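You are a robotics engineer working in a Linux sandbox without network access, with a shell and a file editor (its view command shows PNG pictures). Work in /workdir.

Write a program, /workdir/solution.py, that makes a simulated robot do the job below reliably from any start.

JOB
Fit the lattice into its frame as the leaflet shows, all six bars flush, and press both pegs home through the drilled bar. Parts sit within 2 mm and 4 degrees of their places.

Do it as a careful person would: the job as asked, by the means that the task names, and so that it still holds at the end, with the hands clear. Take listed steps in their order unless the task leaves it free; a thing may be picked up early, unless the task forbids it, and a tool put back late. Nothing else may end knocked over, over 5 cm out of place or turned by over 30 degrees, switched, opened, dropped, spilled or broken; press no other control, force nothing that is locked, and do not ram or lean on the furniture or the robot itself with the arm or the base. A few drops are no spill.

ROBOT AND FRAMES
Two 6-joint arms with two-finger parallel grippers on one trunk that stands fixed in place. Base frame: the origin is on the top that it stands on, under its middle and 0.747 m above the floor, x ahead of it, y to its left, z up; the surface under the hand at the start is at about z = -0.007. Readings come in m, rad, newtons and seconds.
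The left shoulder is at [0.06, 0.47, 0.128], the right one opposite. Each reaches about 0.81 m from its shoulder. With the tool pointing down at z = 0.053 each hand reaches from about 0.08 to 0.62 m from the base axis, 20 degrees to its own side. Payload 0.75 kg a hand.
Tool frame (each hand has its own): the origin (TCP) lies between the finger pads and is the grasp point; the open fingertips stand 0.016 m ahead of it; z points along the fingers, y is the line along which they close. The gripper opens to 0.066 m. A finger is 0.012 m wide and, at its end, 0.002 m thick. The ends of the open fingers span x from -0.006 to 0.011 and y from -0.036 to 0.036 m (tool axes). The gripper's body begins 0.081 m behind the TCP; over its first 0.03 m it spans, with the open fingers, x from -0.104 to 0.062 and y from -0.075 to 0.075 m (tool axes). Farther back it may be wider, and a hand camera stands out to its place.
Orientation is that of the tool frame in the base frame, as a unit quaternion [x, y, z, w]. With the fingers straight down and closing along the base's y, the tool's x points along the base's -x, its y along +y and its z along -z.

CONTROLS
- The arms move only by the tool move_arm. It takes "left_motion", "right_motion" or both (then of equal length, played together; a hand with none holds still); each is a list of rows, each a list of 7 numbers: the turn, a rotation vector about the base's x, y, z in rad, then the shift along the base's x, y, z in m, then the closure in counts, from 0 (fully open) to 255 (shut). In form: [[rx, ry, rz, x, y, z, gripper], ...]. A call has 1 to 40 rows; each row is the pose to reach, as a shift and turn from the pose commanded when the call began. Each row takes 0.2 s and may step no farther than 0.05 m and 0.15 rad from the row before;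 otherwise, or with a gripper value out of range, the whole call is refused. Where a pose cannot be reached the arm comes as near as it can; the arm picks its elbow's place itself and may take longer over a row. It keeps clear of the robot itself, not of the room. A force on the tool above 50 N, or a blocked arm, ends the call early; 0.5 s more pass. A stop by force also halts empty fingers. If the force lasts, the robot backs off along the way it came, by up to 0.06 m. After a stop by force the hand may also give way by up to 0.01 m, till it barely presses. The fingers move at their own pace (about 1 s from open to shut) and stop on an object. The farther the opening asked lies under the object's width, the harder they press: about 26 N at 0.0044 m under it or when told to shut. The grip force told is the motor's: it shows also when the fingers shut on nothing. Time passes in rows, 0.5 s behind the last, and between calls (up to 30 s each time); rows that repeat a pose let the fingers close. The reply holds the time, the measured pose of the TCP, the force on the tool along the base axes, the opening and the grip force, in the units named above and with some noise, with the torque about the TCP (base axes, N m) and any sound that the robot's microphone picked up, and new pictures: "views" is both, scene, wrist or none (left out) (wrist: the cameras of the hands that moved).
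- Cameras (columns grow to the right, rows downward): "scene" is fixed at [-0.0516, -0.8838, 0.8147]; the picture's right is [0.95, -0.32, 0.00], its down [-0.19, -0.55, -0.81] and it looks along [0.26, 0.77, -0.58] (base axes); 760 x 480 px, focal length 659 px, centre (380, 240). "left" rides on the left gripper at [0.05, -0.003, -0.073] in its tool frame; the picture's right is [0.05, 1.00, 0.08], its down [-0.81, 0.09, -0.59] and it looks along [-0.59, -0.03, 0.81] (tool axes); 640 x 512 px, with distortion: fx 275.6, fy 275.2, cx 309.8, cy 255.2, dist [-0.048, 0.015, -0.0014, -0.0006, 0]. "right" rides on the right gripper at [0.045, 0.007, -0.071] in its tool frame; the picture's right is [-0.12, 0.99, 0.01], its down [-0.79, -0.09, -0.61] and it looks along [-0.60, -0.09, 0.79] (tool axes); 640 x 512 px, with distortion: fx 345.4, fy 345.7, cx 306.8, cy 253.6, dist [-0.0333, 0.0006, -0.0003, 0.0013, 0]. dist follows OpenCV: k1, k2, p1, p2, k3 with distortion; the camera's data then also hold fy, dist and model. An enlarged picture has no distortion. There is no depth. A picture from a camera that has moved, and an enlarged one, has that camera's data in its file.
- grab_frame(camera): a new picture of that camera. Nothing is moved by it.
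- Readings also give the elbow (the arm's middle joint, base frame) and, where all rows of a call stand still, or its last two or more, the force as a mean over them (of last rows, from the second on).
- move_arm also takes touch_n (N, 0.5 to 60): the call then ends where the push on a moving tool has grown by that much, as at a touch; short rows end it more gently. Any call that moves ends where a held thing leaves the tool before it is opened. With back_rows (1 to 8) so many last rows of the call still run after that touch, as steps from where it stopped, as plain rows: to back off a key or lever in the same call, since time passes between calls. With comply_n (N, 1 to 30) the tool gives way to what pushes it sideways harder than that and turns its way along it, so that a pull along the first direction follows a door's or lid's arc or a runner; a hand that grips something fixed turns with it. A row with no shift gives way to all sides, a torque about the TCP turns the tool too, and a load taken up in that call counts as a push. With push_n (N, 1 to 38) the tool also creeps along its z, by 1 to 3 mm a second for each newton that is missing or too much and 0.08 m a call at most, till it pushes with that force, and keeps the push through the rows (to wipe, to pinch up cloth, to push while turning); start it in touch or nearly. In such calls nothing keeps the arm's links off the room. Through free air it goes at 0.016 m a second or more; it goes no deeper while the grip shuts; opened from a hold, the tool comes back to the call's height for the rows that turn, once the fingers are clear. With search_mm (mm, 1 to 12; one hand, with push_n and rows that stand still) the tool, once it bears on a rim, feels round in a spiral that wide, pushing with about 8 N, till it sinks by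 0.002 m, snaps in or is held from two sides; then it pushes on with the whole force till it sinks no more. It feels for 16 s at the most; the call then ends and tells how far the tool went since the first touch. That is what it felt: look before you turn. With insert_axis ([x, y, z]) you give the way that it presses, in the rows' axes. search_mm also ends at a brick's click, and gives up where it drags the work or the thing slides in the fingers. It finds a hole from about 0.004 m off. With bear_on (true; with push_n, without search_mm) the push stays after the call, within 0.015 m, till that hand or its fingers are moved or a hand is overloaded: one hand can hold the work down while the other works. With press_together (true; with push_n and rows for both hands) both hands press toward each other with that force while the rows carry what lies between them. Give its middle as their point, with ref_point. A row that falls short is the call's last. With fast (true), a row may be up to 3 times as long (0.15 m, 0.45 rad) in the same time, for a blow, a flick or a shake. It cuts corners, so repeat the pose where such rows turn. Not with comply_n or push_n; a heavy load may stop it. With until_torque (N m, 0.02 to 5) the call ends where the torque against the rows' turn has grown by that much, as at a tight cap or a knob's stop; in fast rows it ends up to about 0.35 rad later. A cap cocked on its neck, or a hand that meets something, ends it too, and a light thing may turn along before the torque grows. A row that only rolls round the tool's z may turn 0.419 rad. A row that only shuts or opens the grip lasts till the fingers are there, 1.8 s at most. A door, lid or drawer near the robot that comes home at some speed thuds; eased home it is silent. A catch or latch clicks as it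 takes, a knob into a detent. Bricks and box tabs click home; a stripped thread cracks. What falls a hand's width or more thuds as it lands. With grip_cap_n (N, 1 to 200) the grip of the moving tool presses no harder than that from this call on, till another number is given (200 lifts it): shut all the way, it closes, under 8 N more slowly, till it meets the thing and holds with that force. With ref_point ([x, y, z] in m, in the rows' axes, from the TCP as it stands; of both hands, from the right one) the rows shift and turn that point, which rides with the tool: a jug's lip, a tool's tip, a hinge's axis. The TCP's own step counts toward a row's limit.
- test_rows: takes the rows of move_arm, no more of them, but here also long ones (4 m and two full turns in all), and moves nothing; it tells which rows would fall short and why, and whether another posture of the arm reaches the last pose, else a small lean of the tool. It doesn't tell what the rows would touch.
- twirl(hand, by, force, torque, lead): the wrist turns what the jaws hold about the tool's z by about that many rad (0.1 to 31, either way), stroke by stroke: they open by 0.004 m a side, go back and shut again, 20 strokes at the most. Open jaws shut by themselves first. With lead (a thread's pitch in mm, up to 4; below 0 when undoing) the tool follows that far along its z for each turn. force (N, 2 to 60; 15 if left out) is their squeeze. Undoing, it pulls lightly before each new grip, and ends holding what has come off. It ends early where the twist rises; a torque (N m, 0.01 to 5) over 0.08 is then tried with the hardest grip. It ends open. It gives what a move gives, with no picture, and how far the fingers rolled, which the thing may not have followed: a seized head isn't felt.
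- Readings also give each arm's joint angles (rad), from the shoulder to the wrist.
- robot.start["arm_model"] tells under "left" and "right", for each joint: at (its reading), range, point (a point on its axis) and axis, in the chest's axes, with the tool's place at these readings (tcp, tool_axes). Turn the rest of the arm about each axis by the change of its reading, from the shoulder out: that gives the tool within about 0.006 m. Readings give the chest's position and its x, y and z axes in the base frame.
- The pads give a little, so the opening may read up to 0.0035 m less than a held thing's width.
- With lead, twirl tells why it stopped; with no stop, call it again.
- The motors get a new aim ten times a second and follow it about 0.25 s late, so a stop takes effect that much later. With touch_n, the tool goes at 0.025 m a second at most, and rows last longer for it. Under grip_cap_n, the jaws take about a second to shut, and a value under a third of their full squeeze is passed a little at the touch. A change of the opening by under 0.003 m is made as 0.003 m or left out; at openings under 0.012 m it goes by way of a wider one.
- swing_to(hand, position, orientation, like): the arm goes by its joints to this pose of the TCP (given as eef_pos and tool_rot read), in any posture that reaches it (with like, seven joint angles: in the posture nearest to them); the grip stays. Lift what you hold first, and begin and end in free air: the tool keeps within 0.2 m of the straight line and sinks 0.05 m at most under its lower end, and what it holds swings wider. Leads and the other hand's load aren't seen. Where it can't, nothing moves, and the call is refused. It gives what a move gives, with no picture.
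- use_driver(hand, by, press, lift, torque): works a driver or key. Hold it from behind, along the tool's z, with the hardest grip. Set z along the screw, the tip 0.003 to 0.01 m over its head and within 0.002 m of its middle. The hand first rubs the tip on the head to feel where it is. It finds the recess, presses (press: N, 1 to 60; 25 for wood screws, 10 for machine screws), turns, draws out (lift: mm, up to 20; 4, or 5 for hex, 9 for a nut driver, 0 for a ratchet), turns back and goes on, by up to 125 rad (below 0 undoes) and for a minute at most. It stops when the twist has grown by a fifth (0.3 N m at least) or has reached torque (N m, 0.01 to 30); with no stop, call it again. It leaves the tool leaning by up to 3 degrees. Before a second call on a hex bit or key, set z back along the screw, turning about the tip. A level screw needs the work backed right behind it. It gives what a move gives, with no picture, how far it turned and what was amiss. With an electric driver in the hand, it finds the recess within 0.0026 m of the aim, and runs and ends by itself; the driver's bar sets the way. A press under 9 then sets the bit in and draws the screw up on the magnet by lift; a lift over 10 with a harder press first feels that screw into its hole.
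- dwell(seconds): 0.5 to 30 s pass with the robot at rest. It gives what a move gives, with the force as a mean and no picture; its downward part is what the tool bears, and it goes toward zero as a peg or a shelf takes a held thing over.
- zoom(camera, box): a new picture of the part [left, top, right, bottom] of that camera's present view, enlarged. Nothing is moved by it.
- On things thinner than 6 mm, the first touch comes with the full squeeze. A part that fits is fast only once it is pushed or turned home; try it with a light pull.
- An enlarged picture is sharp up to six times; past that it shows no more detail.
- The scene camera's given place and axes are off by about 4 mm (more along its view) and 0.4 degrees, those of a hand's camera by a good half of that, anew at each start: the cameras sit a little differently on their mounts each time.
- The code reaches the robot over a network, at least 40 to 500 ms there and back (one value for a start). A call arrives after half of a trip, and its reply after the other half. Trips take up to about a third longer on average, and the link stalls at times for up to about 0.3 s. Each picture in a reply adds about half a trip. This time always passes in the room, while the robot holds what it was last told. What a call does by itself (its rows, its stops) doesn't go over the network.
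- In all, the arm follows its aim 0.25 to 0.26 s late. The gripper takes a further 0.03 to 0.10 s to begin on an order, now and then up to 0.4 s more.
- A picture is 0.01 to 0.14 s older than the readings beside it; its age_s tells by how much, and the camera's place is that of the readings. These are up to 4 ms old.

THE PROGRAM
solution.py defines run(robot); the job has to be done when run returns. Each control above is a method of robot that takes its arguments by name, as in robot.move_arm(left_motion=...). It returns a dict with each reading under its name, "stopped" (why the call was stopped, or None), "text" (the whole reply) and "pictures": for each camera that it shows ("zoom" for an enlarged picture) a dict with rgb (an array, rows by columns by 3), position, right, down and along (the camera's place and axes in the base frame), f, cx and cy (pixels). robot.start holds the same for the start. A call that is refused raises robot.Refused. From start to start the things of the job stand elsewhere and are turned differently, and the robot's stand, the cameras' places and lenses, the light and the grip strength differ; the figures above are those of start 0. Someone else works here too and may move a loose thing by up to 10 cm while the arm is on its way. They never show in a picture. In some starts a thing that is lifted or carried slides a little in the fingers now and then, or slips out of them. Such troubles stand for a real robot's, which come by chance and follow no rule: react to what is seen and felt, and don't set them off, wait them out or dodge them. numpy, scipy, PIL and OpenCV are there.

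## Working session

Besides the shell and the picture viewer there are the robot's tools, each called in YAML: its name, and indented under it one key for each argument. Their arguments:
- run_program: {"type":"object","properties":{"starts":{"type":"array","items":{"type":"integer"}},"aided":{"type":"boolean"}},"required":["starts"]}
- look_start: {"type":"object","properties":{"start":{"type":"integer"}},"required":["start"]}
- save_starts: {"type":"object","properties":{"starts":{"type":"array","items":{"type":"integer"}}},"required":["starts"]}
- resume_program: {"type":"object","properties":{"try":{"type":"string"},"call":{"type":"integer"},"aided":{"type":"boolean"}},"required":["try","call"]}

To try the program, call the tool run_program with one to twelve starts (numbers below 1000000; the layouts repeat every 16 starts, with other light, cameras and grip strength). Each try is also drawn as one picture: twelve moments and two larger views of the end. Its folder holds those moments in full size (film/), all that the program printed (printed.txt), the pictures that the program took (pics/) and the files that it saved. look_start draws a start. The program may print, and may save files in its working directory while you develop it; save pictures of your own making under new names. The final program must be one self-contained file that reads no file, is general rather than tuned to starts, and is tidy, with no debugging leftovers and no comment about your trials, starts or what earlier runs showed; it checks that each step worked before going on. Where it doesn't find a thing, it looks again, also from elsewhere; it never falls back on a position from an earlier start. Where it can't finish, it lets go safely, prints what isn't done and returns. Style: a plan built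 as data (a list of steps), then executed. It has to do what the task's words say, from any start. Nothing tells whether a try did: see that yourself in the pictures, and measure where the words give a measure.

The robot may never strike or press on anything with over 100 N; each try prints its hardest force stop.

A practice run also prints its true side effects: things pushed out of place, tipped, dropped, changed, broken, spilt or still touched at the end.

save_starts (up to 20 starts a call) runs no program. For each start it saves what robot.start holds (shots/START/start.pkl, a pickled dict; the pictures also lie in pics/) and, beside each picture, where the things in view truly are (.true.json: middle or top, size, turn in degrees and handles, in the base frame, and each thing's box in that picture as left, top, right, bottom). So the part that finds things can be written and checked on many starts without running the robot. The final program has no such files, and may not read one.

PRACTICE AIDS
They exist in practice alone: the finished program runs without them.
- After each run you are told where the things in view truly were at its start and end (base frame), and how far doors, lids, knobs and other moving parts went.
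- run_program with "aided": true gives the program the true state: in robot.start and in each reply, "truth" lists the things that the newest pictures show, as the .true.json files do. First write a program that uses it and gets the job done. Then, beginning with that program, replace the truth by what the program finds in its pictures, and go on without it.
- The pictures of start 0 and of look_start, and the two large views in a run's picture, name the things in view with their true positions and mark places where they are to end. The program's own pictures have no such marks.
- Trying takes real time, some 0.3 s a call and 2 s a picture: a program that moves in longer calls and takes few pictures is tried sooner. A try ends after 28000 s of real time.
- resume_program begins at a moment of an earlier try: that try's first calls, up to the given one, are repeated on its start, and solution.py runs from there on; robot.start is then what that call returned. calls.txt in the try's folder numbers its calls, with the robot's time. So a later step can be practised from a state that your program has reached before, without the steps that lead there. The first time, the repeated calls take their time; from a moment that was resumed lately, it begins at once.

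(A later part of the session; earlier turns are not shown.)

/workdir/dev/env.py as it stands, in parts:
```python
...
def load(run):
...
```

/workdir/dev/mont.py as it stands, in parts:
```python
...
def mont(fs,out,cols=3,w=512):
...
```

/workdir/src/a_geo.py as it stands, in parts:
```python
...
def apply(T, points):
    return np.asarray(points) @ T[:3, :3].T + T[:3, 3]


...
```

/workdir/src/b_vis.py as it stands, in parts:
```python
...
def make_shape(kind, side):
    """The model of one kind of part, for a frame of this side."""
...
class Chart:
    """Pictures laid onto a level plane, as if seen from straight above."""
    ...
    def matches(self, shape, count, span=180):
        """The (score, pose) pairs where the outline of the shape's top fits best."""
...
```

```bash
cd /workdir && head -330 src/e_job.py
```

```text
# ---------------------------------------------------------------- the work

CARRY_HEIGHT = 0.066
LEANS = np.radians([0, 8, 16, 23, 30, 36])
BAR_IN_HAND = (0.004, 0.002, 0.002, 0.002, 0.06, 0.01)
PEG_IN_HAND = (0.001, 0.001, 0.001, 0.01, 0.03, 0.001)
PLAY_ALONG = {'pale': 0.004, 'brown': 0.0001, 'drilled': 0.0001}  # close up, only notches show a shift along a bar
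Load = namedtuple('Load', 'arm kind source hold')
HAND_OUTLINE = np.array([[x, s * y, z] for s in (-1, 0, 1) for x, y, z in (
    (0, 0.036, 0.016), (0.035, 0.082, -0.08), (-0.035, 0.082, -0.08), (0, 0.082, -0.08), (0.064, 0.012, -0.07),
    (-0.104, 0.025, -0.1), (-0.104, 0.025, -0.15), (0.035, 0.035, -0.22), (-0.035, 0.035, -0.22))])


class Job:
    """The steps of the job. Each raises Trouble where its check fails."""

    def __init__(self, robot):
        self.arms = [Arm(robot, 'left'), Arm(robot, 'right')]
        self.bench = self.load = None
        self.out = list(self.arms)

    # ---- getting about

    def ahead(self):
        """The frame's pose, turned so that its x axis points away from the robot."""
        return flat(*self.bench.frame[:3, 3], wrap(yaw_of(self.bench.frame), np.pi / 2))

    def crowding(self, arm, T):
        """A cost for the hand coming near its arm's foot, the mast, or the leaflet that leans behind the frame."""
        points = apply(T, HAND_OUTLINE)
        x, y, z = points.T
        foot = (points - arm.shoulder) @ unit((T[:3, 3] - arm.shoulder) * [1, 1, 0]) - 0.05 + (z > 0.18)
        mast = np.hypot(x + 0.25 * np.maximum(z - 0.08, 0), y) - np.interp(z, (0.05, 0.12), (0.05, 0.025))
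        x, y, z = apply(inv(self.ahead()), points).T
        leaflet = np.maximum.reduce([self.bench.side / 2 + 0.04 + 0.45 * z - x, np.abs(y) - 0.3, z - 0.27])
        return (max(0, 0.04 - np.min([foot, mast, leaflet])) / 0.015) ** 2

    def travel(self, arm, goal, look=False):
        """Takes the hand to a goal, high over the parts and crossing on the robot's side."""
        here = arm.tool
        z = max(0.12, min(here[2, 3], goal[2, 3]))
        way = [shifted(here, -here[:3, 2] * (z - here[2, 3]))] if here[2, 3] < z - 0.01 and norm(gap(goal, here)[:2]) > 0.05 else []
        if abs(goal[1, 3] - here[1, 3]) > 0.15 and goal[0, 3] > max(here[0, 3], 0.25) + 0.05:
            way.append(pose(goal[:3, :3], [max(here[0, 3], 0.25), goal[1, 3], max(z, goal[2, 3])]))
        return arm.go(*way, goal, look=look)

    def engage(self, arm):
        """Parks every arm but this one."""
        for other in self.out:
            if other is not arm:
                self.travel(other, pose(hand_turn(-0.5 * other.sign), [0.26, 0.44 * other.sign, 0.24]))
        self.out = [arm] if arm else []

    def viewpoint(self, arm, target, distance, yaw):
        """A comfortable pose from which the camera looks down on the target."""
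        def option(lean):
            x, y, _ = unit((target - arm.shoulder) * [1, 1, 0])
            R = turn(np.array([y, -x, 0]) * lean) @ hand_turn(yaw, -0.35)
            return pose(R, target - R @ apply(arm.lens, distance * unit(np.array([0, -0.15, 1]))))
        return option(min(np.arange(0.1, 0.8, 0.05), key=lambda lean: arm.strain(option(lean)) + 3 * lean))

    def look_at(self, arm, T, yaw, distance=0.29):
        self.engage(arm)
        arm.jaws = FULL_OPENING
        return self.travel(arm, self.viewpoint(arm, T[:3, 3], distance, yaw), look=True)

    # ---- looking

    def scan(self, arm):
        """Pictures of this arm's half of the table, from the outside inward."""
        self.engage(arm)
        arm.jaws = FULL_OPENING
        return [self.travel(arm, pose(hand_turn(-arm.sign * np.pi / 2, lean), [0.27, arm.sign * y, 0.3]), look=True)
                for y, lean in ((0.62, 0), (0.48, 0), (0.35, 0), (0.22, 0), (0.13, 0.15))]

    def survey(self):
        """Finds the frame, calibrates both arms on it and finds the parts."""
        overview, sightings, frame = [], [], None
        for arm in self.arms:
            views = self.scan(arm)
            overview += views
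            fits = [(view, spot_frame(view)) for view in views[2:]]
            best = max((found for _, found in fits), key=lambda f: f.support)
            if frame is None and best.support < 0.8:
                raise Trouble('the frame is not seen')
            frame = flat(*best.pose[:2, 3], 0.005, yaw_of(best.pose)) if frame is None else frame
            for yaw, distance in ((2.2, 0.3), (1.5, 0.27), (0.8, 0.34), (0.1, 0.3)):
                view = arm.go(self.viewpoint(arm, frame[:3, 3], distance, -arm.sign * yaw), look=True)
                fits.append((view, spot_frame(view)))
            say('sightings', np.round([f.support for v, f in fits], 2))
            fits = [(view, found) for view, found in fits if found.support > 0.8]
            if len(fits) < 4:
                raise Trouble(f'the {arm.name} camera does not see the frame well')
            for view, found in fits:
                quarters = np.round((yaw_of(frame) - yaw_of(found.pose)) / (np.pi / 2))
                seen = inv(view.pose) @ found.pose @ flat(0, 0, 0, quarters * np.pi / 2)
                sightings.append((view, pose(seen[:3, :3], seen[:3, 3] / 0.24), found.cov))
        frame, side = calibrate(self.arms, sightings, frame, 0.24)
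        close = [view for view, _, _ in sightings]
        for view in overview + close:
            view.pose = view.arm.camera(view.joints)[0]
        say('side', round(side, 4), [(a.bias, a.mount) for a in self.arms], frame)
        self.bench = Bench(frame, side, close)
        self.bench.take_stock(overview)

    # ---- taking and leaving

    def grasp(self, arm, kind, T, hold):
        """Goes down on a part from close above and grips it. Gives the hold as it turned out."""
        for distance in (0.018, 0):
            arm.go(T @ hold @ flat(0, 0, -distance), step=0.006)
        say('grasp', gap(arm.tool, T @ hold) * 1e3)
        if norm(gap(arm.tool, T @ hold)[:3]) > 0.005:
            raise Trouble(f'the hand does not get to the {NAMES[kind]}')
        arm.grip(0)
        if abs(arm.opening + 0.001 - 2 * self.bench.shapes[kind].half[1]) > 0.0035:
            raise Trouble(f'the hand has no proper grip on the {NAMES[kind]}')
        x, _, z = apply(inv(T), arm.tool[:3, 3])
        self.load = Load(arm, kind, T, pose(hold[:3, :3], [x, 0, z]))
        return self.load.hold

    def in_hand(self, spread, others=()):
        """The tool's pose on the held part, from the arm's latest picture."""
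        arm, kind, _, hold = self.load
        found = fit(self.bench.shapes[kind], arm.tool @ inv(hold), [arm.view], spread, others,
                    reach=0.003 if kind == 'peg' else 0.006, tinted=False)
        say('held', found, arm.tool @ inv(hold))
        if found.support < 0.5 or arm.opening < 0.003:
            raise Trouble(f'the {NAMES[kind]} is not seen in the hand')
        self.load = self.load._replace(hold=inv(found.pose) @ arm.tool)
        return self.load.hold

    def let_go(self, arm):
        self.load = None
        arm.go(raised(arm.tool, 0.0005), touching=True)
        arm.grip(min(arm.opening + 0.011, FULL_OPENING))
        arm.go(raised(arm.tool, 0.04), step=0.01)

    def put_down(self, T):
        arm, _, _, hold = self.load
        here = arm.tool @ inv(hold)
        arm.go(flat(*here[:2, 3], T[2, 3] + CARRY_HEIGHT, yaw_of(here)) @ hold, step=0.01, touching=True)
        arm.go(*[S @ hold for S in self.bar_route(T, here)[-2::-1]], step=0.02)
        for z in (0.035, 0.02, 0.013):
            arm.go(arm.steer(raised(T, z) @ hold, T[:3, 3]), step=0.005)
        arm.go(arm.steer(T @ hold, T[:3, 3]), step=0.003, push=2)
        self.let_go(arm)

    # ---- bars

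    def bar_hold(self, lean):
        """The tool's pose on a bar: near its middle, but clear of the bar that crosses there."""
        bench = self.bench
        return pose(hand_turn(0, lean), [-0.085 * bench.side - 0.012 * np.sin(lean), 0, bench.height / 2 + 0.001])

    def bar_route(self, A, B):
        """A bar's poses between two places: drawn back from the leaflet, and round the arm's foot."""
        ahead, half = self.ahead(), self.bench.side / 2
        A, B = raised(A, CARRY_HEIGHT), raised(B, CARRY_HEIGHT)
        x, y, _ = A[:3, 3]
        lane = min(x, ahead[0, 3] - 0.01 - max(0, np.tan(yaw_of(ahead)) * (y - ahead[1, 3])))
        by_foot = abs(y) > 0.37
        lane = max(lane, 0.16 + half) if by_foot else lane
        along = A[:3, 0] / A[0, 0] if abs(A[0, 0]) > 0.8 else np.array([1.0, 0, 0])
        back = shifted(A, along * (lane - x))
        return [A, back] + [shifted(back, [0, np.sign(y) * 0.36 - back[1, 3], 0])] * int(by_foot) + [B]

    def plan_bar(self, T, goal):
        """The easiest way to take a bar from T to the goal: (cost, arm, hold, T, goal), ends chosen."""
        options, ends = [], (np.eye(4), flat(0, 0, 0, np.pi))
        for arm, lean, a, b in itertools.product(self.arms, LEANS, ends, ends):
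            hold = self.bar_hold(lean)
            first, last = T @ a @ hold, goal @ b @ hold
            cost = 3 * lean ** 2 + lean + 0.3 * abs(sum(arm.bearings(first)) - sum(arm.bearings(last)))
            cost += max(arm.strain(S @ hold) for S in self.bar_route(T @ a, goal @ b)) + self.crowding(arm, last)
            options.append((cost, arm, hold, T @ a, goal @ b))
        return min(options, key=lambda option: option[0])

    def pick_bar(self, arm, kind, T, hold):
        def checked(found):
            say('bar', found, T)
            if merit(found) < 0.75:
                raise Trouble(f'the {NAMES[kind]} is not where it was')
            return flat(*found.pose[:3, 3], yaw_of(found.pose))

        bench, shape = self.bench, self.bench.shapes[kind]
        whole = self.look_at(arm, T, yaw_of(T))
        T = checked(fit_along(shape, T, [whole], ON_TABLE, bench.surroundings(T)))
        if bench.sort_of(kind, T, [whole]) != kind:
            raise Trouble(f'that is not a {NAMES[kind]}')
        arm.jaws = WIDTH * bench.side + 0.014
        close = arm.go(T @ hold @ flat(0, 0, -0.038), step=0.02, look=True)
        T = checked(fit(shape, T, [close], (PLAY_ALONG[kind], *ON_TABLE[1:]), bench.surroundings(T), tinted=False))
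        hold = self.grasp(arm, kind, T, hold)
        arm.go(raised(T, 0.03) @ hold, step=0.01)
        return T, hold

    def seat_bar(self, arm, kind, seat):
        """Lowers one end into its notch, slides its shoulder against the rail and lets the other end down."""
        def tipped(end, pitch, slide, z):
            corner = np.array([end * (0.5 - LAP) * bench.side, 0, -height / 2])
            about = pose(turn([0, end * pitch, 0]), corner + [end * slide, 0, z]) @ flat(*-corner)
            return bench.frame @ seat @ about @ hold

        def cost(end):
            drift = end * (bench.frame[:3, 3] - bench.origin) @ (bench.frame @ seat)[:3, 0]
            return min(arm.strain(tipped(end, pitch, 0, height)), 9) + 60 * drift + 2 * tried.count(end)

        bench, height, tried = self.bench, self.bench.height, []
        pitch, slide = (0.06, 0.003) if kind == 'pale' else (0.14, 0.0045)
        for _ in range(5):
            hold = self.in_hand((PLAY_ALONG[kind], *BAR_IN_HAND[1:]))
            bench.follow_frame(arm.view, [(bench.shapes[kind], arm.tool @ inv(hold))])
            end, low = min((-1, 1), key=cost), height / 2 - 0.0055
            for z in (0.012, 0.002):
                arm.go(tipped(end, pitch, -slide, height + z), step=0.008)
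            say('over', end, gap(arm.tool, tipped(end, pitch, -slide, height + z)) * 1e3)
            arm.go(tipped(end, pitch, -slide, low), tipped(end, pitch, 0.7 * slide, low - 0.0005),
                   tipped(end, 0, slide, low - 0.002), tipped(end, 0, slide, 0), step=0.002, push=9, look=True)
            hold = self.in_hand(BAR_IN_HAND, [(bench.panel(), bench.frame)])
            say('ends', bench.proud(arm.tool @ inv(hold)) * 1e3)
            if bench.proud(arm.tool @ inv(hold)).max() < 0.004:
                return
            tried.append(end)
            slide += 0.001
            arm.go(raised(arm.tool, height), step=0.006, touching=True)
            arm.go(tipped(end, 0, 0, CARRY_HEIGHT), step=0.012, look=True)
        raise Trouble(f'the {NAMES[kind]} does not go in')

    def pass_on(self, part, goal, direct):
        """Lays a bar down nearer to the frame, where another has lain, if that makes its way easier."""
        options = []
        for other in self.bench.vacated:
            if self.bench.is_free(other.pose):
                first = self.plan_bar(part.pose, other.pose)
                options.append((first[0] + self.plan_bar(other.pose, goal)[0], *first[1:]))
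        cost, arm, hold, T, spot = min(options, key=lambda option: option[0], default=[np.inf] * 5)
        say('relay', round(direct, 1), round(cost, 1))
        if cost + 2 >= direct:
            return part
        self.pick_bar(arm, part.kind, T, hold)
        self.bench.take(part)
        self.put_down(spot)
        return Part(part.kind, spot)

    def fit_bar(self, kind):
        bench = self.bench
        place = max(bench.open_places(kind), key=lambda p: bench.goal(p)[1, 3])
        part = max(bench.stock(kind), key=lambda p: p.pose[1, 3])
        cost, arm, hold, T, goal = self.plan_bar(part.pose, bench.goal(place))
        if cost > 5:
            part = self.pass_on(part, goal, cost)
            cost, arm, hold, T, goal = self.plan_bar(part.pose, goal)
        say('plan', kind, arm.name, round(cost, 2), np.degrees(np.arccos(-hold[2, 2])).round(), np.degrees([yaw_of(T), yaw_of(goal)]))
        if cost == np.inf:
            raise Trouble(f'the {NAMES[kind]} is out of reach')
        T, hold = self.pick_bar(arm, kind, T, hold)
        bench.take(part)
        arm.go(*[S @ hold for S in self.bar_route(T, goal)], step=0.02, look=True)
        self.seat_bar(arm, kind, inv(bench.frame) @ goal)
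        self.let_go(arm)
        bench.filled.append(place)
        bench.follow_frame(self.look_at(arm, bench.frame, -arm.sign * 1.4))
        if not bench.is_flush(place, arm.view):
            bench.filled.remove(place)
            raise Trouble(f'the {NAMES[kind]} is not flush')

    # ---- pegs

    def peg_hold(self, lean):
        """The tool's pose on a peg: the fingertips a little below its top."""
        return pose(hand_turn(0, lean), [0, 0, self.bench.shapes['peg'].half[2] - 0.005]) @ flat(-0.002, 0, -0.01)

    def turn_round(self, arm, T, hold):
        """A peg can be held from any side: (cost, T turned to the easiest side)."""
        bearing = np.arctan2(*(T[:3, 3] - arm.shoulder)[1::-1])
        ways = [(flat(*T[:3, 3], bearing + a), a) for a in np.radians(np.arange(-135, 136, 15))]
        return min(((arm.strain(raised(S, 0.03) @ hold) + self.crowding(arm, S @ hold) + 0.1 * a * a, S) for S, a in ways),
                   key=lambda option: option[0])

    def plan_peg(self, T, goal):
        options = []
        for arm, lean in itertools.product(self.arms, np.radians([2, 10, 18, 26, 33, 40])):
            hold = self.peg_hold(lean)
            (one, first), (two, last) = self.turn_round(arm, T, hold), self.turn_round(arm, goal, hold)
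            options.append((one + two + 3 * (lean - 0.2) ** 2, arm, hold, first, last))
        return min(options, key=lambda option: option[0])

    def pick_peg(self, arm, T, hold):
        def checked(block, view):
            guess = block.pose @ inv(bench.block[0][1]) @ T
            say('block', block, bench.block[0][1])
            bench.block = [(shape, block.pose)]
            peg = fit(bench.shapes['peg'], guess, [view], [0.0005] * 3 + [0.01] * 3, bench.block, 0.002, tinted=False)
            say('peg', peg, guess)
            if block.support < 0.7 or peg.support < 0.55:
                raise Trouble('the peg is not where it was')
            return flat(*peg.pose[:3, 3], yaw_of(T))

        bench, shape = self.bench, self.bench.shapes['block']
        whole = self.look_at(arm, bench.block[0][1], yaw_of(T), 0.2)
        T = checked(fit_along(shape, bench.block[0][1], [whole], ON_TABLE), whole)
        arm.jaws = 0.022
        close = arm.go(T @ hold @ flat(0, 0, -0.035), step=0.02, look=True)
        T = checked(fit(shape, bench.block[0][1], [close], ON_TABLE, tinted=False), close)
        hold = self.grasp(arm, 'peg', T, hold)
        arm.go(raised(T, 0.03) @ hold, step=0.005, touching=True)
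        return T, hold

    def enter_hole(self, arm, seat):
        """Brings the held peg's foot over its hole and lets it sink in."""
        def foot():
            return apply(arm.tool @ inv(hold), [0, 0, -half]) - mouth

        bench, half = self.bench, self.bench.shapes['peg'].half[2]
        for offset in 0.0015 * np.array([(0, 0), (0, 0), (1, 0), (-1, 0), (0, 1), (0, -1), (2, 0), (-2, 0)]):
            arm.go(raised(bench.frame @ seat, bench.height + 0.009) @ self.load.hold, step=0.005, look=True)
            hold = self.in_hand(PEG_IN_HAND)
            bench.follow_frame(arm.view)
            over = bench.frame @ seat @ flat(*offset, bench.height)
            mouth = apply(over, [0, 0, -half])
            for z in (0.0065, 0.0045, 0.003, 0.002, 0.0015, 0.001):
                arm.go(arm.steer(raised(over, z) @ hold, mouth), step=0.001)
                say('over', foot() * 1e3)
                if z <= 0.003 and norm(foot()[:2]) < 0.0007:
                    break
            arm.go(arm.steer(raised(over, -0.009) @ hold, mouth), step=0.001, touching=True)
            say('in', foot() * 1e3, arm.force)
```

```bash
cd /workdir && tail -n +331 src/e_job.py; ls dev; cat dev/build.sh dev/log.py dev/wrap.py dev/env.py dev/sum.py
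```

```text
            if foot()[2] < -0.0045:
                arm.go(arm.steer(raised(over, 0.006 - bench.height) @ hold, mouth), step=0.002, push=4)
                say('sunk', foot() * 1e3, arm.force)
                if foot()[2] < -0.01:
                    return
            arm.go(raised(arm.tool, 0.02), step=0.003, touching=True)
        raise Trouble('the peg does not go in')

    def set_peg(self):
        bench = self.bench
        place = max(bench.open_places('peg'), key=lambda p: norm(bench.goal(p)[:3, 3] - self.arms[0].shoulder))
        plans = [(*self.plan_peg(part.pose, bench.goal(place)), part) for part in bench.stock('peg')]
        cost, arm, hold, T, goal, part = min(plans, key=lambda plan: plan[0])
        say('plan', 'peg', arm.name, round(cost, 2), np.degrees(np.arccos(-hold[2, 2])).round(), np.degrees([yaw_of(T), yaw_of(goal)]))
        if cost == np.inf:
            raise Trouble('the peg is out of reach')
        T, hold = self.pick_peg(arm, T, hold)
        bench.take(part)
        seat = inv(bench.frame) @ goal
        bench.follow_frame(arm.go(raised(T, 0.05) @ hold, raised(goal, 0.06) @ hold, step=0.02, look=True))
        arm.go(raised(bench.frame @ seat, 0.046) @ self.in_hand(PEG_IN_HAND), step=0.005)
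        self.enter_hole(arm, seat)
        self.let_go(arm)
        bench.filled.append(place)

    def press_peg(self):
        """Presses the latest peg with the shut fingertips, harder and harder, till it snaps home."""
        def snapped():
            return sum(arm.snaps for arm in self.arms) >= 2 - len(bench.open_places('peg'))

        bench, place, options = self.bench, self.bench.filled[-1], []
        for arm, lean in itertools.product(self.arms, LEANS):
            hold = pose(hand_turn(0, lean), [0, 0, bench.shapes['peg'].half[2]]) @ flat(-0.002, 0, -FINGERTIP)
            cost, T = self.turn_round(arm, bench.goal(place), hold)
            options.append((cost + 3 * lean + 0.4 * (arm not in self.out), arm, inv(bench.frame) @ T @ hold))
        cost, arm, home = min(options, key=lambda option: option[0])
        say('plan', 'press', arm.name, round(cost, 2), np.degrees(np.arccos(-home[2, 2])).round())
        self.engage(arm)
        arm.jaws = 0
        bench.follow_frame(self.travel(arm, raised(bench.frame @ home, 0.06), look=True))
        bench.follow_frame(arm.go(raised(bench.frame @ home, 0.03), step=0.01, look=True))
        T = bench.frame @ home
        for z in (0.022, 0.017, 0.013):
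            arm.go(arm.steer(raised(T, z), T[:3, 3]), step=0.002)
        try:
            arm.go(arm.steer(raised(T, 0.002), T[:3, 3]), step=0.002, push=3)
            for _ in range(16):
                say('pressed', gap(arm.tool, T) * 1e3, arm.force)
                if snapped() or arm.force[2] > 44:
                    break
                arm.bear_down(3)
            if arm.force[2] < 18:
                arm.bear_down(6)
        except Trouble as t:
            say('stop', t)
        rise = gap(arm.tool, T)[2]
        say('pressed', gap(arm.tool, T) * 1e3, arm.force, snapped())
        arm.go(raised(arm.tool, 0.04), step=0.008, touching=True)
        if not -0.004 < rise < (0.006 if snapped() else 0.0025):
            raise Trouble('the peg is not home')

    def recover(self):
        if self.load and self.load.arm.opening > 0.003:
            self.put_down(self.load.source)
        for arm in self.out:
            if arm.tool[2, 3] < 0.09:
                self.let_go(arm)
        self.load = None
        self.bench.take_stock([view for arm in self.arms for view in self.scan(arm)])


def run(robot):
    job = Job(robot)
    job.engage(None)
    job.survey()
    for step, args in [(job.fit_bar, [k]) for k in ['pale'] * 3 + ['brown'] * 2 + ['drilled']] + [(job.set_peg, []), (job.press_peg, [])] * 2:
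        for _ in range(3):
            try:
                step(*args)
                break
            except Trouble as trouble:
                say('TROUBLE', trouble)
                if 'is seen' in str(trouble) or 'reach' in str(trouble): return job.engage(None)
                job.recover()
        else:
            break
    else:
        say('DONE')
    job.engage(None)
an1.py
an10.py
an2.py
an3.py
an4.py
an5.py
an6.py
an7.py
an8.py
an9.py
arm.py
build.sh
cal1.py
cal2.py
cal3.py
cal4.py
calls.py
env.py
exp1.py
exp2.py
exp3.py
exp4.py
exp5.py
exp6.py
exp7.py
expc.py
find.py
kin.py
lay.py
log.py
mont.py
show.py
sum.py
t1.py
t10.py
t2.py
t3.py
t4.py
t5.py
t6.py
t7.py
t8.py
t9.py
util.py
vis.py
wrap.py
cd /workdir; cat src/[a-z]_*.py $1 dev/log.py dev/wrap.py > solution.py; python3 -m py_compile solution.py
import pickle, numpy as np
class Logged:
    def __init__(self, robot):
        self._r = robot; self.start = robot.start; self.Refused = robot.Refused
        self.log = [('start', {}, self._strip(robot.start))]
    def _strip(self, r):
        o = {k: v for k, v in r.items() if k != 'pictures'}
        o['pictures'] = {c: {k: v for k, v in p.items() if k != 'rgb'} for c, p in r.get('pictures', {}).items()}
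        return o
    def note(self, tag, **kw):
        self.log.append(('note', dict(tag=tag, **kw), {}))
    def save(self):
        pickle.dump(self.log, open('log.pkl', 'wb'))
    def __getattr__(self, name):
        f = getattr(self._r, name)
        def g(**kw):
            try:
                r = f(**kw)
            except self.Refused as e:
                self.log.append((name, kw, {'refused': str(e)})); raise
            self.log.append((name, kw, self._strip(r)))
            return r
        return g

import traceback
_LOG = None
def say(tag, *a):
    if _LOG is not None:
        _LOG.note(tag, args=[tuple(x) if isinstance(x, tuple) else str(x) if isinstance(x, Exception) else x for x in a])
    f = lambda x: np.array2string(np.asarray(x, float), precision=2 if np.abs(x).max() < 2 else 1, suppress_small=True, max_line_width=200, separator=',').replace(' ', '') if isinstance(x, np.ndarray) and x.size else str(x)
    if a and isinstance(a[0], Fit):
        d = gap(inv(a[1]) @ a[0].pose, np.eye(4)) * 1e3
        s = '%.2f/%d %s' % (a[0].support, a[0].count, f(d.round(1)))
    elif tag == 'side': s = str(a[0])
    else: s = ' '.join(f(x) for x in a)
    line = '%d %s %s' % (sum(n != 'note' for n, _, _ in _LOG.log) - 1 if _LOG else 0, tag, s)
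    if _LOG is None: print(line)
    else: open('trace.txt', 'a').write(line + '\n')
_run = run
def run(robot):
    global _LOG
    _LOG = Logged(robot)
    try:
        _run(_LOG)
    except Exception:
        print(traceback.format_exc()[-300:])
    finally:
        _LOG.save()
import sys,time,glob; sys.path.insert(0,'/workdir/dev')
exec(''.join(open(f).read() for f in sorted(glob.glob('/workdir/src/[a-z]_*.py'))+['/workdir/dev/log.py','/workdir/dev/wrap.py']))
from util import *; from mont import mont; from lay import layout
class Fake: pass
def load(run):
    Lg=loadrun(run); r=Fake(); r.start=dict(Lg[0][2]); r.start['pictures']={c:withrgb(p) for c,p in r.start['pictures'].items()}
    job=Job(r); arms=job.arms; V=[]; k=0
    for n,kw,o in Lg[1:]:
        if n=='note' and kw['tag']=='side':
            for a,(b,m) in zip(arms,kw['args'][1]): a.bias,a.mount=b,m
            job.L,job.FT=kw['args'][0],kw['args'][2]
    for n,kw,o in Lg[1:]:
        k+=n!='note'
        if n=='note' and V: V[-1].notes.append(kw)
        for a in arms:
            if a.name in o.get('pictures',{}):
                o=dict(o,pictures={a.name:withrgb(o['pictures'][a.name])}); a.note(o); V.append(a.view); a.view.call=k; a.view.tool=a.tool; a.view.notes=[]
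    job.log=Lg
    return job,V
def loadcal(s,n='009'):
    job,V=load(f'runs/{n}_start{s}'); FT,L,c=pickle.load(open(f'runs/{n}_start{s}/cal.pkl','rb'))
    for a,(b,m) in zip(job.arms,c): a.bias,a.mount=b,m
    for v in V: v.pose=v.arm.camera(v.joints)[0]
    return job,V,FT,L
def overlay(v,items,k=2):
    im=big(v,k)
    for (sh,T),col in zip(items,[(0,255,0),(255,0,255),(0,200,255),(255,255,0)]*5): dots(im,v.project(sh.edges(T,v)[0]).clip(-999,2000),col,k)
    return im
import sys,glob,re
for d in sorted(glob.glob(f'/workdir/runs/{sys.argv[1]}_start*'),key=lambda d:int(d.split('start')[1])):
    o=[]
    for l in open(d+'/trace.txt'):
        w=l.split()
        if w[1]=='plan': F=0; o.append(' '+w[2][:2]+w[3][0].upper()+str(int(float(w[5]))))
        if w[1]=='ends': o.append('+' if max(eval(w[2]))<4 else '-')
        if w[1]=='in': o.append('+' if eval(w[2])[2]<-4.5 else '-')
        if w[1]=='pressed':
            if len(w)>4: o.append('(%s@%d)'%(w[4],F))
            F=eval(w[3])[2]
        if w[1]=='stop': o.append('!')
        if w[1]=='TROUBLE': o.append(' [%s %s]'%(w[0],'SLIP row '+w[9] if 'left the tool' in l else ' '.join(w[2:])[:70]))
        if w[1]=='DONE': o.append(' DONE')
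    print(d.split('start')[1]+':'+''.join(o))
```

```bash
cd /workdir && cat dev/util.py dev/show.py dev/mont.py dev/t9.py dev/lay.py dev/calls.py; ls runs; python3 dev/sum.py 016; nproc; free -g
```

```text
import glob, json, pickle, os
from PIL import Image
import numpy as np, cv2
np.set_printoptions(precision=2, suppress=True, linewidth=220)
def loadpic(f):
    p = json.load(open(f[:-4] + '.json')); p['rgb'] = np.array(Image.open(f).convert('RGB')); p['file']=f
    return p
def loadrun(run):
    L = pickle.load(open(run + '/log.pkl', 'rb'))
    files = {c: sorted(glob.glob(f'{run}/pics/*_{c}.png'), key=lambda f:int(os.path.basename(f).split('_')[0])) for c in ('left', 'right', 'scene', 'zoom')}
    for n, kw, o in L:
        for c, p in o.get('pictures', {}).items():
            p['file'] = files[c].pop(0) if files[c] else None
    return L
def withrgb(p): return dict(p, rgb=np.array(Image.open(p['file']).convert('RGB')))
def dots(img, uv, col=(0, 255, 0), k=2):
    for u in uv: cv2.circle(img, tuple(int(x) for x in (((u + 0.5) * k - 0.5) * 16).round()), 16, col, -1, cv2.LINE_AA, 4)
    return img
def big(view, k=2): return cv2.resize(view.rgb.clip(0, 255).astype(np.uint8), None, fx=k, fy=k, interpolation=cv2.INTER_CUBIC)
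from env import *
job,V=load(sys.argv[1]); L=job.L; calls=[int(x) for x in sys.argv[4:]]; ims=[]; kind='pale'
SH={k:make_shape(k,L) for k in ('frame','pale','brown','drilled','block','peg')}
for v in V:
    items=[]
    for n in v.notes:
        t=n['tag']
        if t in('bar','held','CHECK'): items.append((SH[kind],n['args'][0][0]))
        if t.lower() in('frame','block','peg') and isinstance(n['args'][0],tuple): items.append((SH[t.lower()],n['args'][0][0]))
        if t=='plan': kind=n['args'][0] if n['args'][0] in SH else 'peg'
    if v.call in calls:
        Image.fromarray(overlay(v,items,2)).save(f'v/a{v.call}.png'); ims.append(f'v/a{v.call}.png')
os.system(f'python3 dev/mont.py v/m.png {sys.argv[2]} {sys.argv[3]} '+' '.join(ims))
import sys
from PIL import Image, ImageDraw
def mont(fs,out,cols=3,w=512):
    ims=[Image.open(f).convert('RGB') if isinstance(f,str) else Image.fromarray(f) for f in fs]
    h=max(int(i.height*w/i.width) for i in ims)
    M=Image.new('RGB',(cols*w,h*((len(ims)+cols-1)//cols)))
    for j,i in enumerate(ims):
        t=i.resize((w,int(i.height*w/i.width)),Image.LANCZOS)
        if isinstance(fs[j],str): ImageDraw.Draw(t).text((3,3),fs[j].split('/')[-1],fill=(255,255,0))
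        M.paste(t,(w*(j%cols),h*(j//cols)))
    M.save(out)
if __name__=='__main__': mont(sys.argv[4:],sys.argv[1],int(sys.argv[2]),int(sys.argv[3]))
from env import *
import env
for run in sys.argv[1:]:
    s=int(run.split('start')[1])
    job,V=load(run); FT,L=job.FT,job.L
    lay=[t for n,kw,o in [x for x in job.log if x[0]!='note'][:22] for t in o.get('truth',[])]
    W=V[:5]+V[9:14]; env.say=lambda *a:0
    b=Bench(FT,L,V[:18]); chart = Chart(W, b.frame[2, 3] + b.height / 2, (-0.1, -0.72), (0.7, 0.78)); o=[]
    for kind in ('pale','brown'):
      for r,T in b.search(b.shapes[kind],chart,W,4 if kind=='pale' else 6):
        t=min(lay,key=lambda t:np.hypot(*(T[:2,3]-t['centre'][:2]))); sup=max(fit(b.shapes[kind],T,[v],ON_TABLE).support for v in b.best_views(b.shapes[kind],T,W))
        o.append('%s:%d %.2f/%.2f'%(t['name'][:4],round(1e3*(T[0,3]-t['centre'][0])),r,sup))
    print(s,' | '.join(o))
import json,glob,numpy as np,os
def layout(k):
    out=[]
    for s in range(k,200,16):
        for f in glob.glob(f'/workdir/shots/{s}/pics/*.true.json'):
            for t in json.load(open(f))['things']:
                if not any(o['name']==t['name'] and np.hypot(*np.subtract(o['centre'][:2],t['centre'][:2]))<0.004 for o in out): out.append(t)
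    return out
if __name__=='__main__':
    for k in range(16):
        T=layout(k); f=lambda t:'(%.2f %.2f %d)'%(*t['centre'][:2],(t['yaw']+90)%180-90)
        g=lambda n:[t for t in T if n in t['name']]
        print(k,'F',f(g('lattice frame')[0]),g('lattice frame')[0]['size'][0],' '.join(t['name'][0].upper()+f(t) for t in sorted(g('lattice bar'),key=lambda t:-t['centre'][1])),'pegs',f(g('peg block')[0]),'leaf',[f(t) for t in g('leaflet')])
    import collections
    d=collections.defaultdict(list)
    for k in range(16):
        for t in layout(k): d[t['name']].append(t['centre']+t['size'])
    for n,v in d.items(): v=np.array(v); print(n,len(v),v.min(0)[:2],v.max(0)[:2],np.median(v[:,3:],0))
from util import *; import sys
Lg=[x for x in pickle.load(open(sys.argv[1]+'/log.pkl','rb')) if x[0]!='note']
for k in range(int(sys.argv[2]),min(len(Lg),int(sys.argv[3])+1)):
    n,kw,o=Lg[k]; a='left' if 'left_motion' in kw else 'right'; r=kw.get(a+'_motion',[[0]*7])
    print(k,a[0],len(r),(np.array(r[-1][3:6])*1e3).round(1),round(r[-1][6]),'->',(np.array(o.get(a+'_eef_pos',[0]))*1e3).round(1),o.get(a+'_ft_force'),o.get(a+'_opening'),[os.path.basename(p.get('file') or '') for p in o.get('pictures',{}).values()],{x:str(y)[:200] for x,y in o.items() if y and not x.startswith(('left_','right_','chest','clock','text','pictures','truth'))} or '')
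002_start7
004_start23
004_start7
005_start23
005_start39
005_start7
006_start7
007_start7
008_start7
009_start0
009_start1
009_start2
009_start3
009_start4
009_start5
009_start6
009_start8
010_start7
011_start7
012_start7
013_start7
014_start7
015_start0
015_start1
015_start2
015_start3
015_start4
015_start5
016_start10
016_start11
016_start12
016_start13
016_start14
016_start15
016_start6
016_start8
016_start9
6:
8: paL16 [28 SLIP row 4] paL16+ paL30+ paR0+ brR0+ brR0+ drL23---+ peL40+ prR0(True@7) peL10 [179 the peg is not where it was] peL10+ prL0(True@7) DONE
9: paL0+ paL0+ paR0+ brR23+ brR0+ drL0 [98 the drilled bar is not where it was] drL0+ peL18+ prR0(True@14) peL10+ prL0(True@19) DONE
10: paL0+ paL8+ paR0+ brL8+ brR0 [83 that is not a brown bar] brR0 [96 that is not a brown bar] brR0+ drR0+ peL33-+ prR0(True@13) peL18+ prL0(True@13) DONE
11: paL0+ paR0+ paR0+ brL0+ brR0+ drL0+ peL18+ prR0(True@18) peL10 [143 the peg is not where it was] peL10+ prL0(True@18) DONE
12: paL0+ paR0+ paR0+ brL0+ brR0+ drL0+ peL26+ prR0(True@16) peL10 [143 the peg is not where it was] peL10 [157 the peg is not where it was] peL10 [174 the peg is not where it was]
13: paL8-+ paL30+ paR0+ brL16+ brR0+ drR0+ peL40+ prR0(True@7) peL10+ prL0(True@9) DONE
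14: paL0 [29 the frame is not where it was] paL0+ paL0+ paR0+ brL0 [108 the brown bar is not seen in the hand] brL0+ [147 the brown bar is not flush] brR0----- [195 the brown bar does not go in]
15: paL0+ paL0-+ paL0+ brR0+ brR0+ drR0+ peL18+ prR0(True@18) peL18+ prL0(True@10) DONE
2
               total        used        free      shared  buff/cache   available
Mem:               3           0           3           0           0           3
Swap:              0           0           0
```

```bash
cd /workdir && ls runs/016_start6/pics | grep png; cat runs/016_start6/trace.txt; python3 dev/mont.py v/m.png 4 400 $(ls runs/016_start6/pics/*.png | sort -V | sed -n 4,15p)
```

```text
000_left.png
000_right.png
000_scene.png
003_left.png
005_left.png
006_left.png
008_left.png
009_left.png
011_left.png
013_left.png
015_left.png
017_left.png
021_right.png
022_right.png
024_right.png
025_right.png
027_right.png
028_right.png
030_right.png
032_right.png
034_right.png
11 sightings [0.97,0.97,0.66,0.44,0.95,0.48,0.98]
21 sightings [0.34,0.39,0.37,0.36,0.36,0.43,0.4]
```

View /workdir/v/m.png

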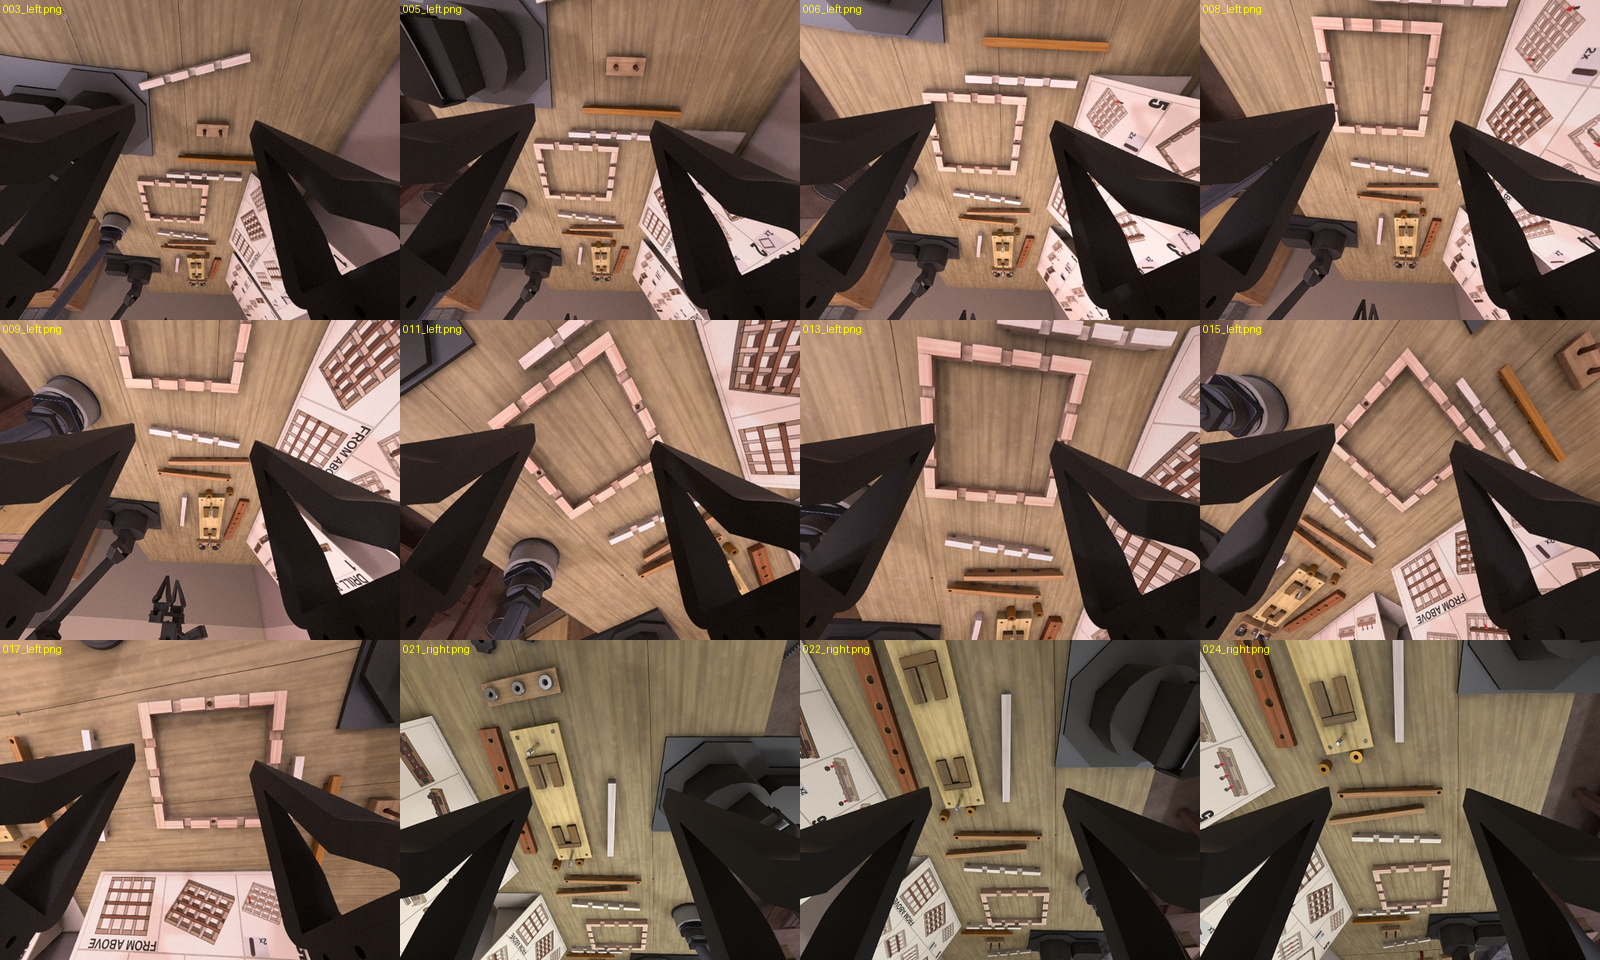

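```bash
cd /workdir && python3 dev/mont.py v/m.png 3 512 $(ls runs/016_start6/pics/*_right.png | sort -V | tail -6)
```

```text
(no output)
```

View /workdir/v/m.png

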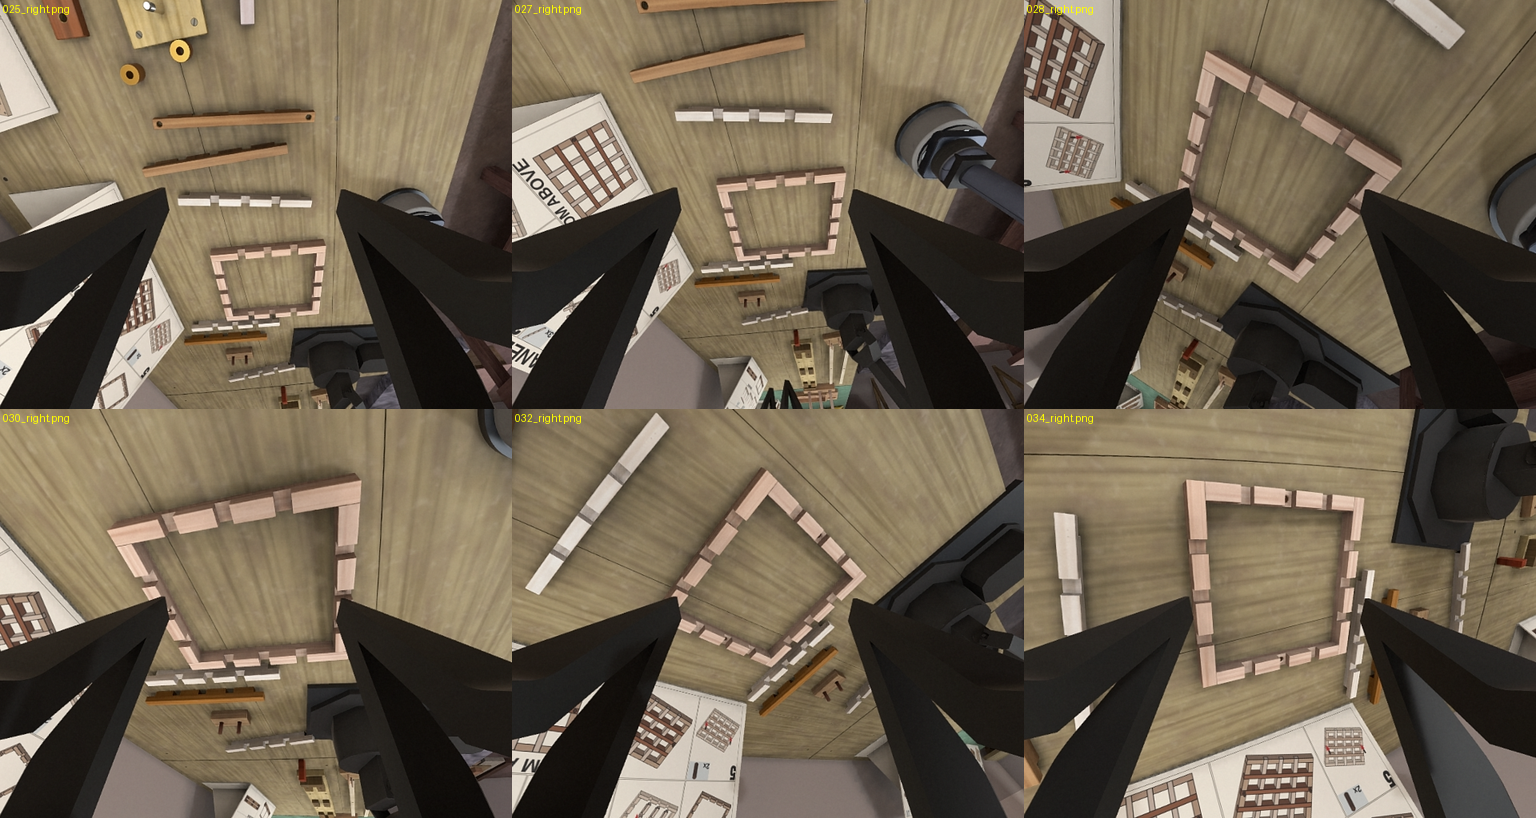

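```bash
cd /workdir && cat > dev/t11.py <<'E'
from env import *
job,V=load('runs/016_start6')
ims=[]
for v in V[2:9]+V[11:18]:
    chart = Chart([v], 0.017, (-0.02, -0.38), (0.58, 0.42))
    im=(np.exp(chart.layers[0][0])-12).clip(0,255).astype(np.uint8).copy()
    o=[]
    for side in np.arange(0.17, 0.3, 0.012):
        s,T=chart.matches(make_shape('frame', side), 1, span=90)[0]
        o.append((round(float(s),2),round(side,3),T))
    s,side,T=max(o,key=lambda x:x[0])
    print(v.call,[x[0] for x in o],side,T[:2,3])
    c=apply(T,np.array([[1,1,0],[1,-1,0],[-1,-1,0],[-1,1,0]])*side/2)
    cv2.polylines(im,[((c[:,:2]-chart.low)/0.002).astype(np.int32)],True,(0,255,0))
    ims.append(im)
mont(ims,'v/m.png',7,260)
E
python3 dev/t11.py
```

```text
5 [0.24, 0.24, 0.23, 0.27, 0.6, 0.29, 0.2, 0.21, 0.2, 0.16, 0.16] 0.218 [0.24 0.17]
6 [0.27, 0.29, 0.24, 0.31, 0.68, 0.27, 0.25, 0.21, 0.21, 0.15, 0.14] 0.218 [0.24 0.16]
7 [0.19, 0.23, 0.2, 0.23, 0.33, 0.22, 0.17, 0.16, 0.16, 0.15, 0.13] 0.218 [0.23 0.16]
8 [0.27, 0.3, 0.2, 0.33, 0.56, 0.24, 0.21, 0.23, 0.21, 0.17, 0.17] 0.218 [0.23 0.16]
9 [0.23, 0.3, 0.18, 0.39, 0.55, 0.19, 0.24, 0.22, 0.19, 0.16, 0.15] 0.218 [0.23 0.17]
10 [0.24, 0.31, 0.21, 0.32, 0.63, 0.23, 0.25, 0.25, 0.22, 0.16, 0.17] 0.218 [0.23 0.17]
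11 [0.26, 0.3, 0.17, 0.37, 0.55, 0.2, 0.23, 0.21, 0.17, 0.15, 0.15] 0.218 [0.23 0.17]
15 [0.18, 0.18, 0.19, 0.17, 0.17, 0.16, 0.15, 0.16, 0.14, 0.14, 0.14] 0.194 [ 0.34 -0.24]
16 [0.2, 0.2, 0.3, 0.31, 0.18, 0.18, 0.17, 0.14, 0.14, 0.16, 0.16] 0.206 [0.24 0.13]
17 [0.22, 0.23, 0.33, 0.41, 0.22, 0.22, 0.19, 0.16, 0.13, 0.13, 0.16] 0.206 [0.24 0.14]
18 [0.21, 0.18, 0.22, 0.42, 0.37, 0.21, 0.2, 0.19, 0.17, 0.13, 0.12] 0.206 [0.24 0.16]
19 [0.17, 0.18, 0.2, 0.36, 0.31, 0.22, 0.2, 0.16, 0.13, 0.11, 0.09] 0.206 [0.24 0.16]
20 [0.25, 0.21, 0.24, 0.46, 0.32, 0.17, 0.21, 0.17, 0.15, 0.13, 0.12] 0.206 [0.24 0.16]
21 [0.25, 0.18, 0.28, 0.52, 0.27, 0.19, 0.23, 0.17, 0.16, 0.17, 0.13] 0.206 [0.24 0.15]
```

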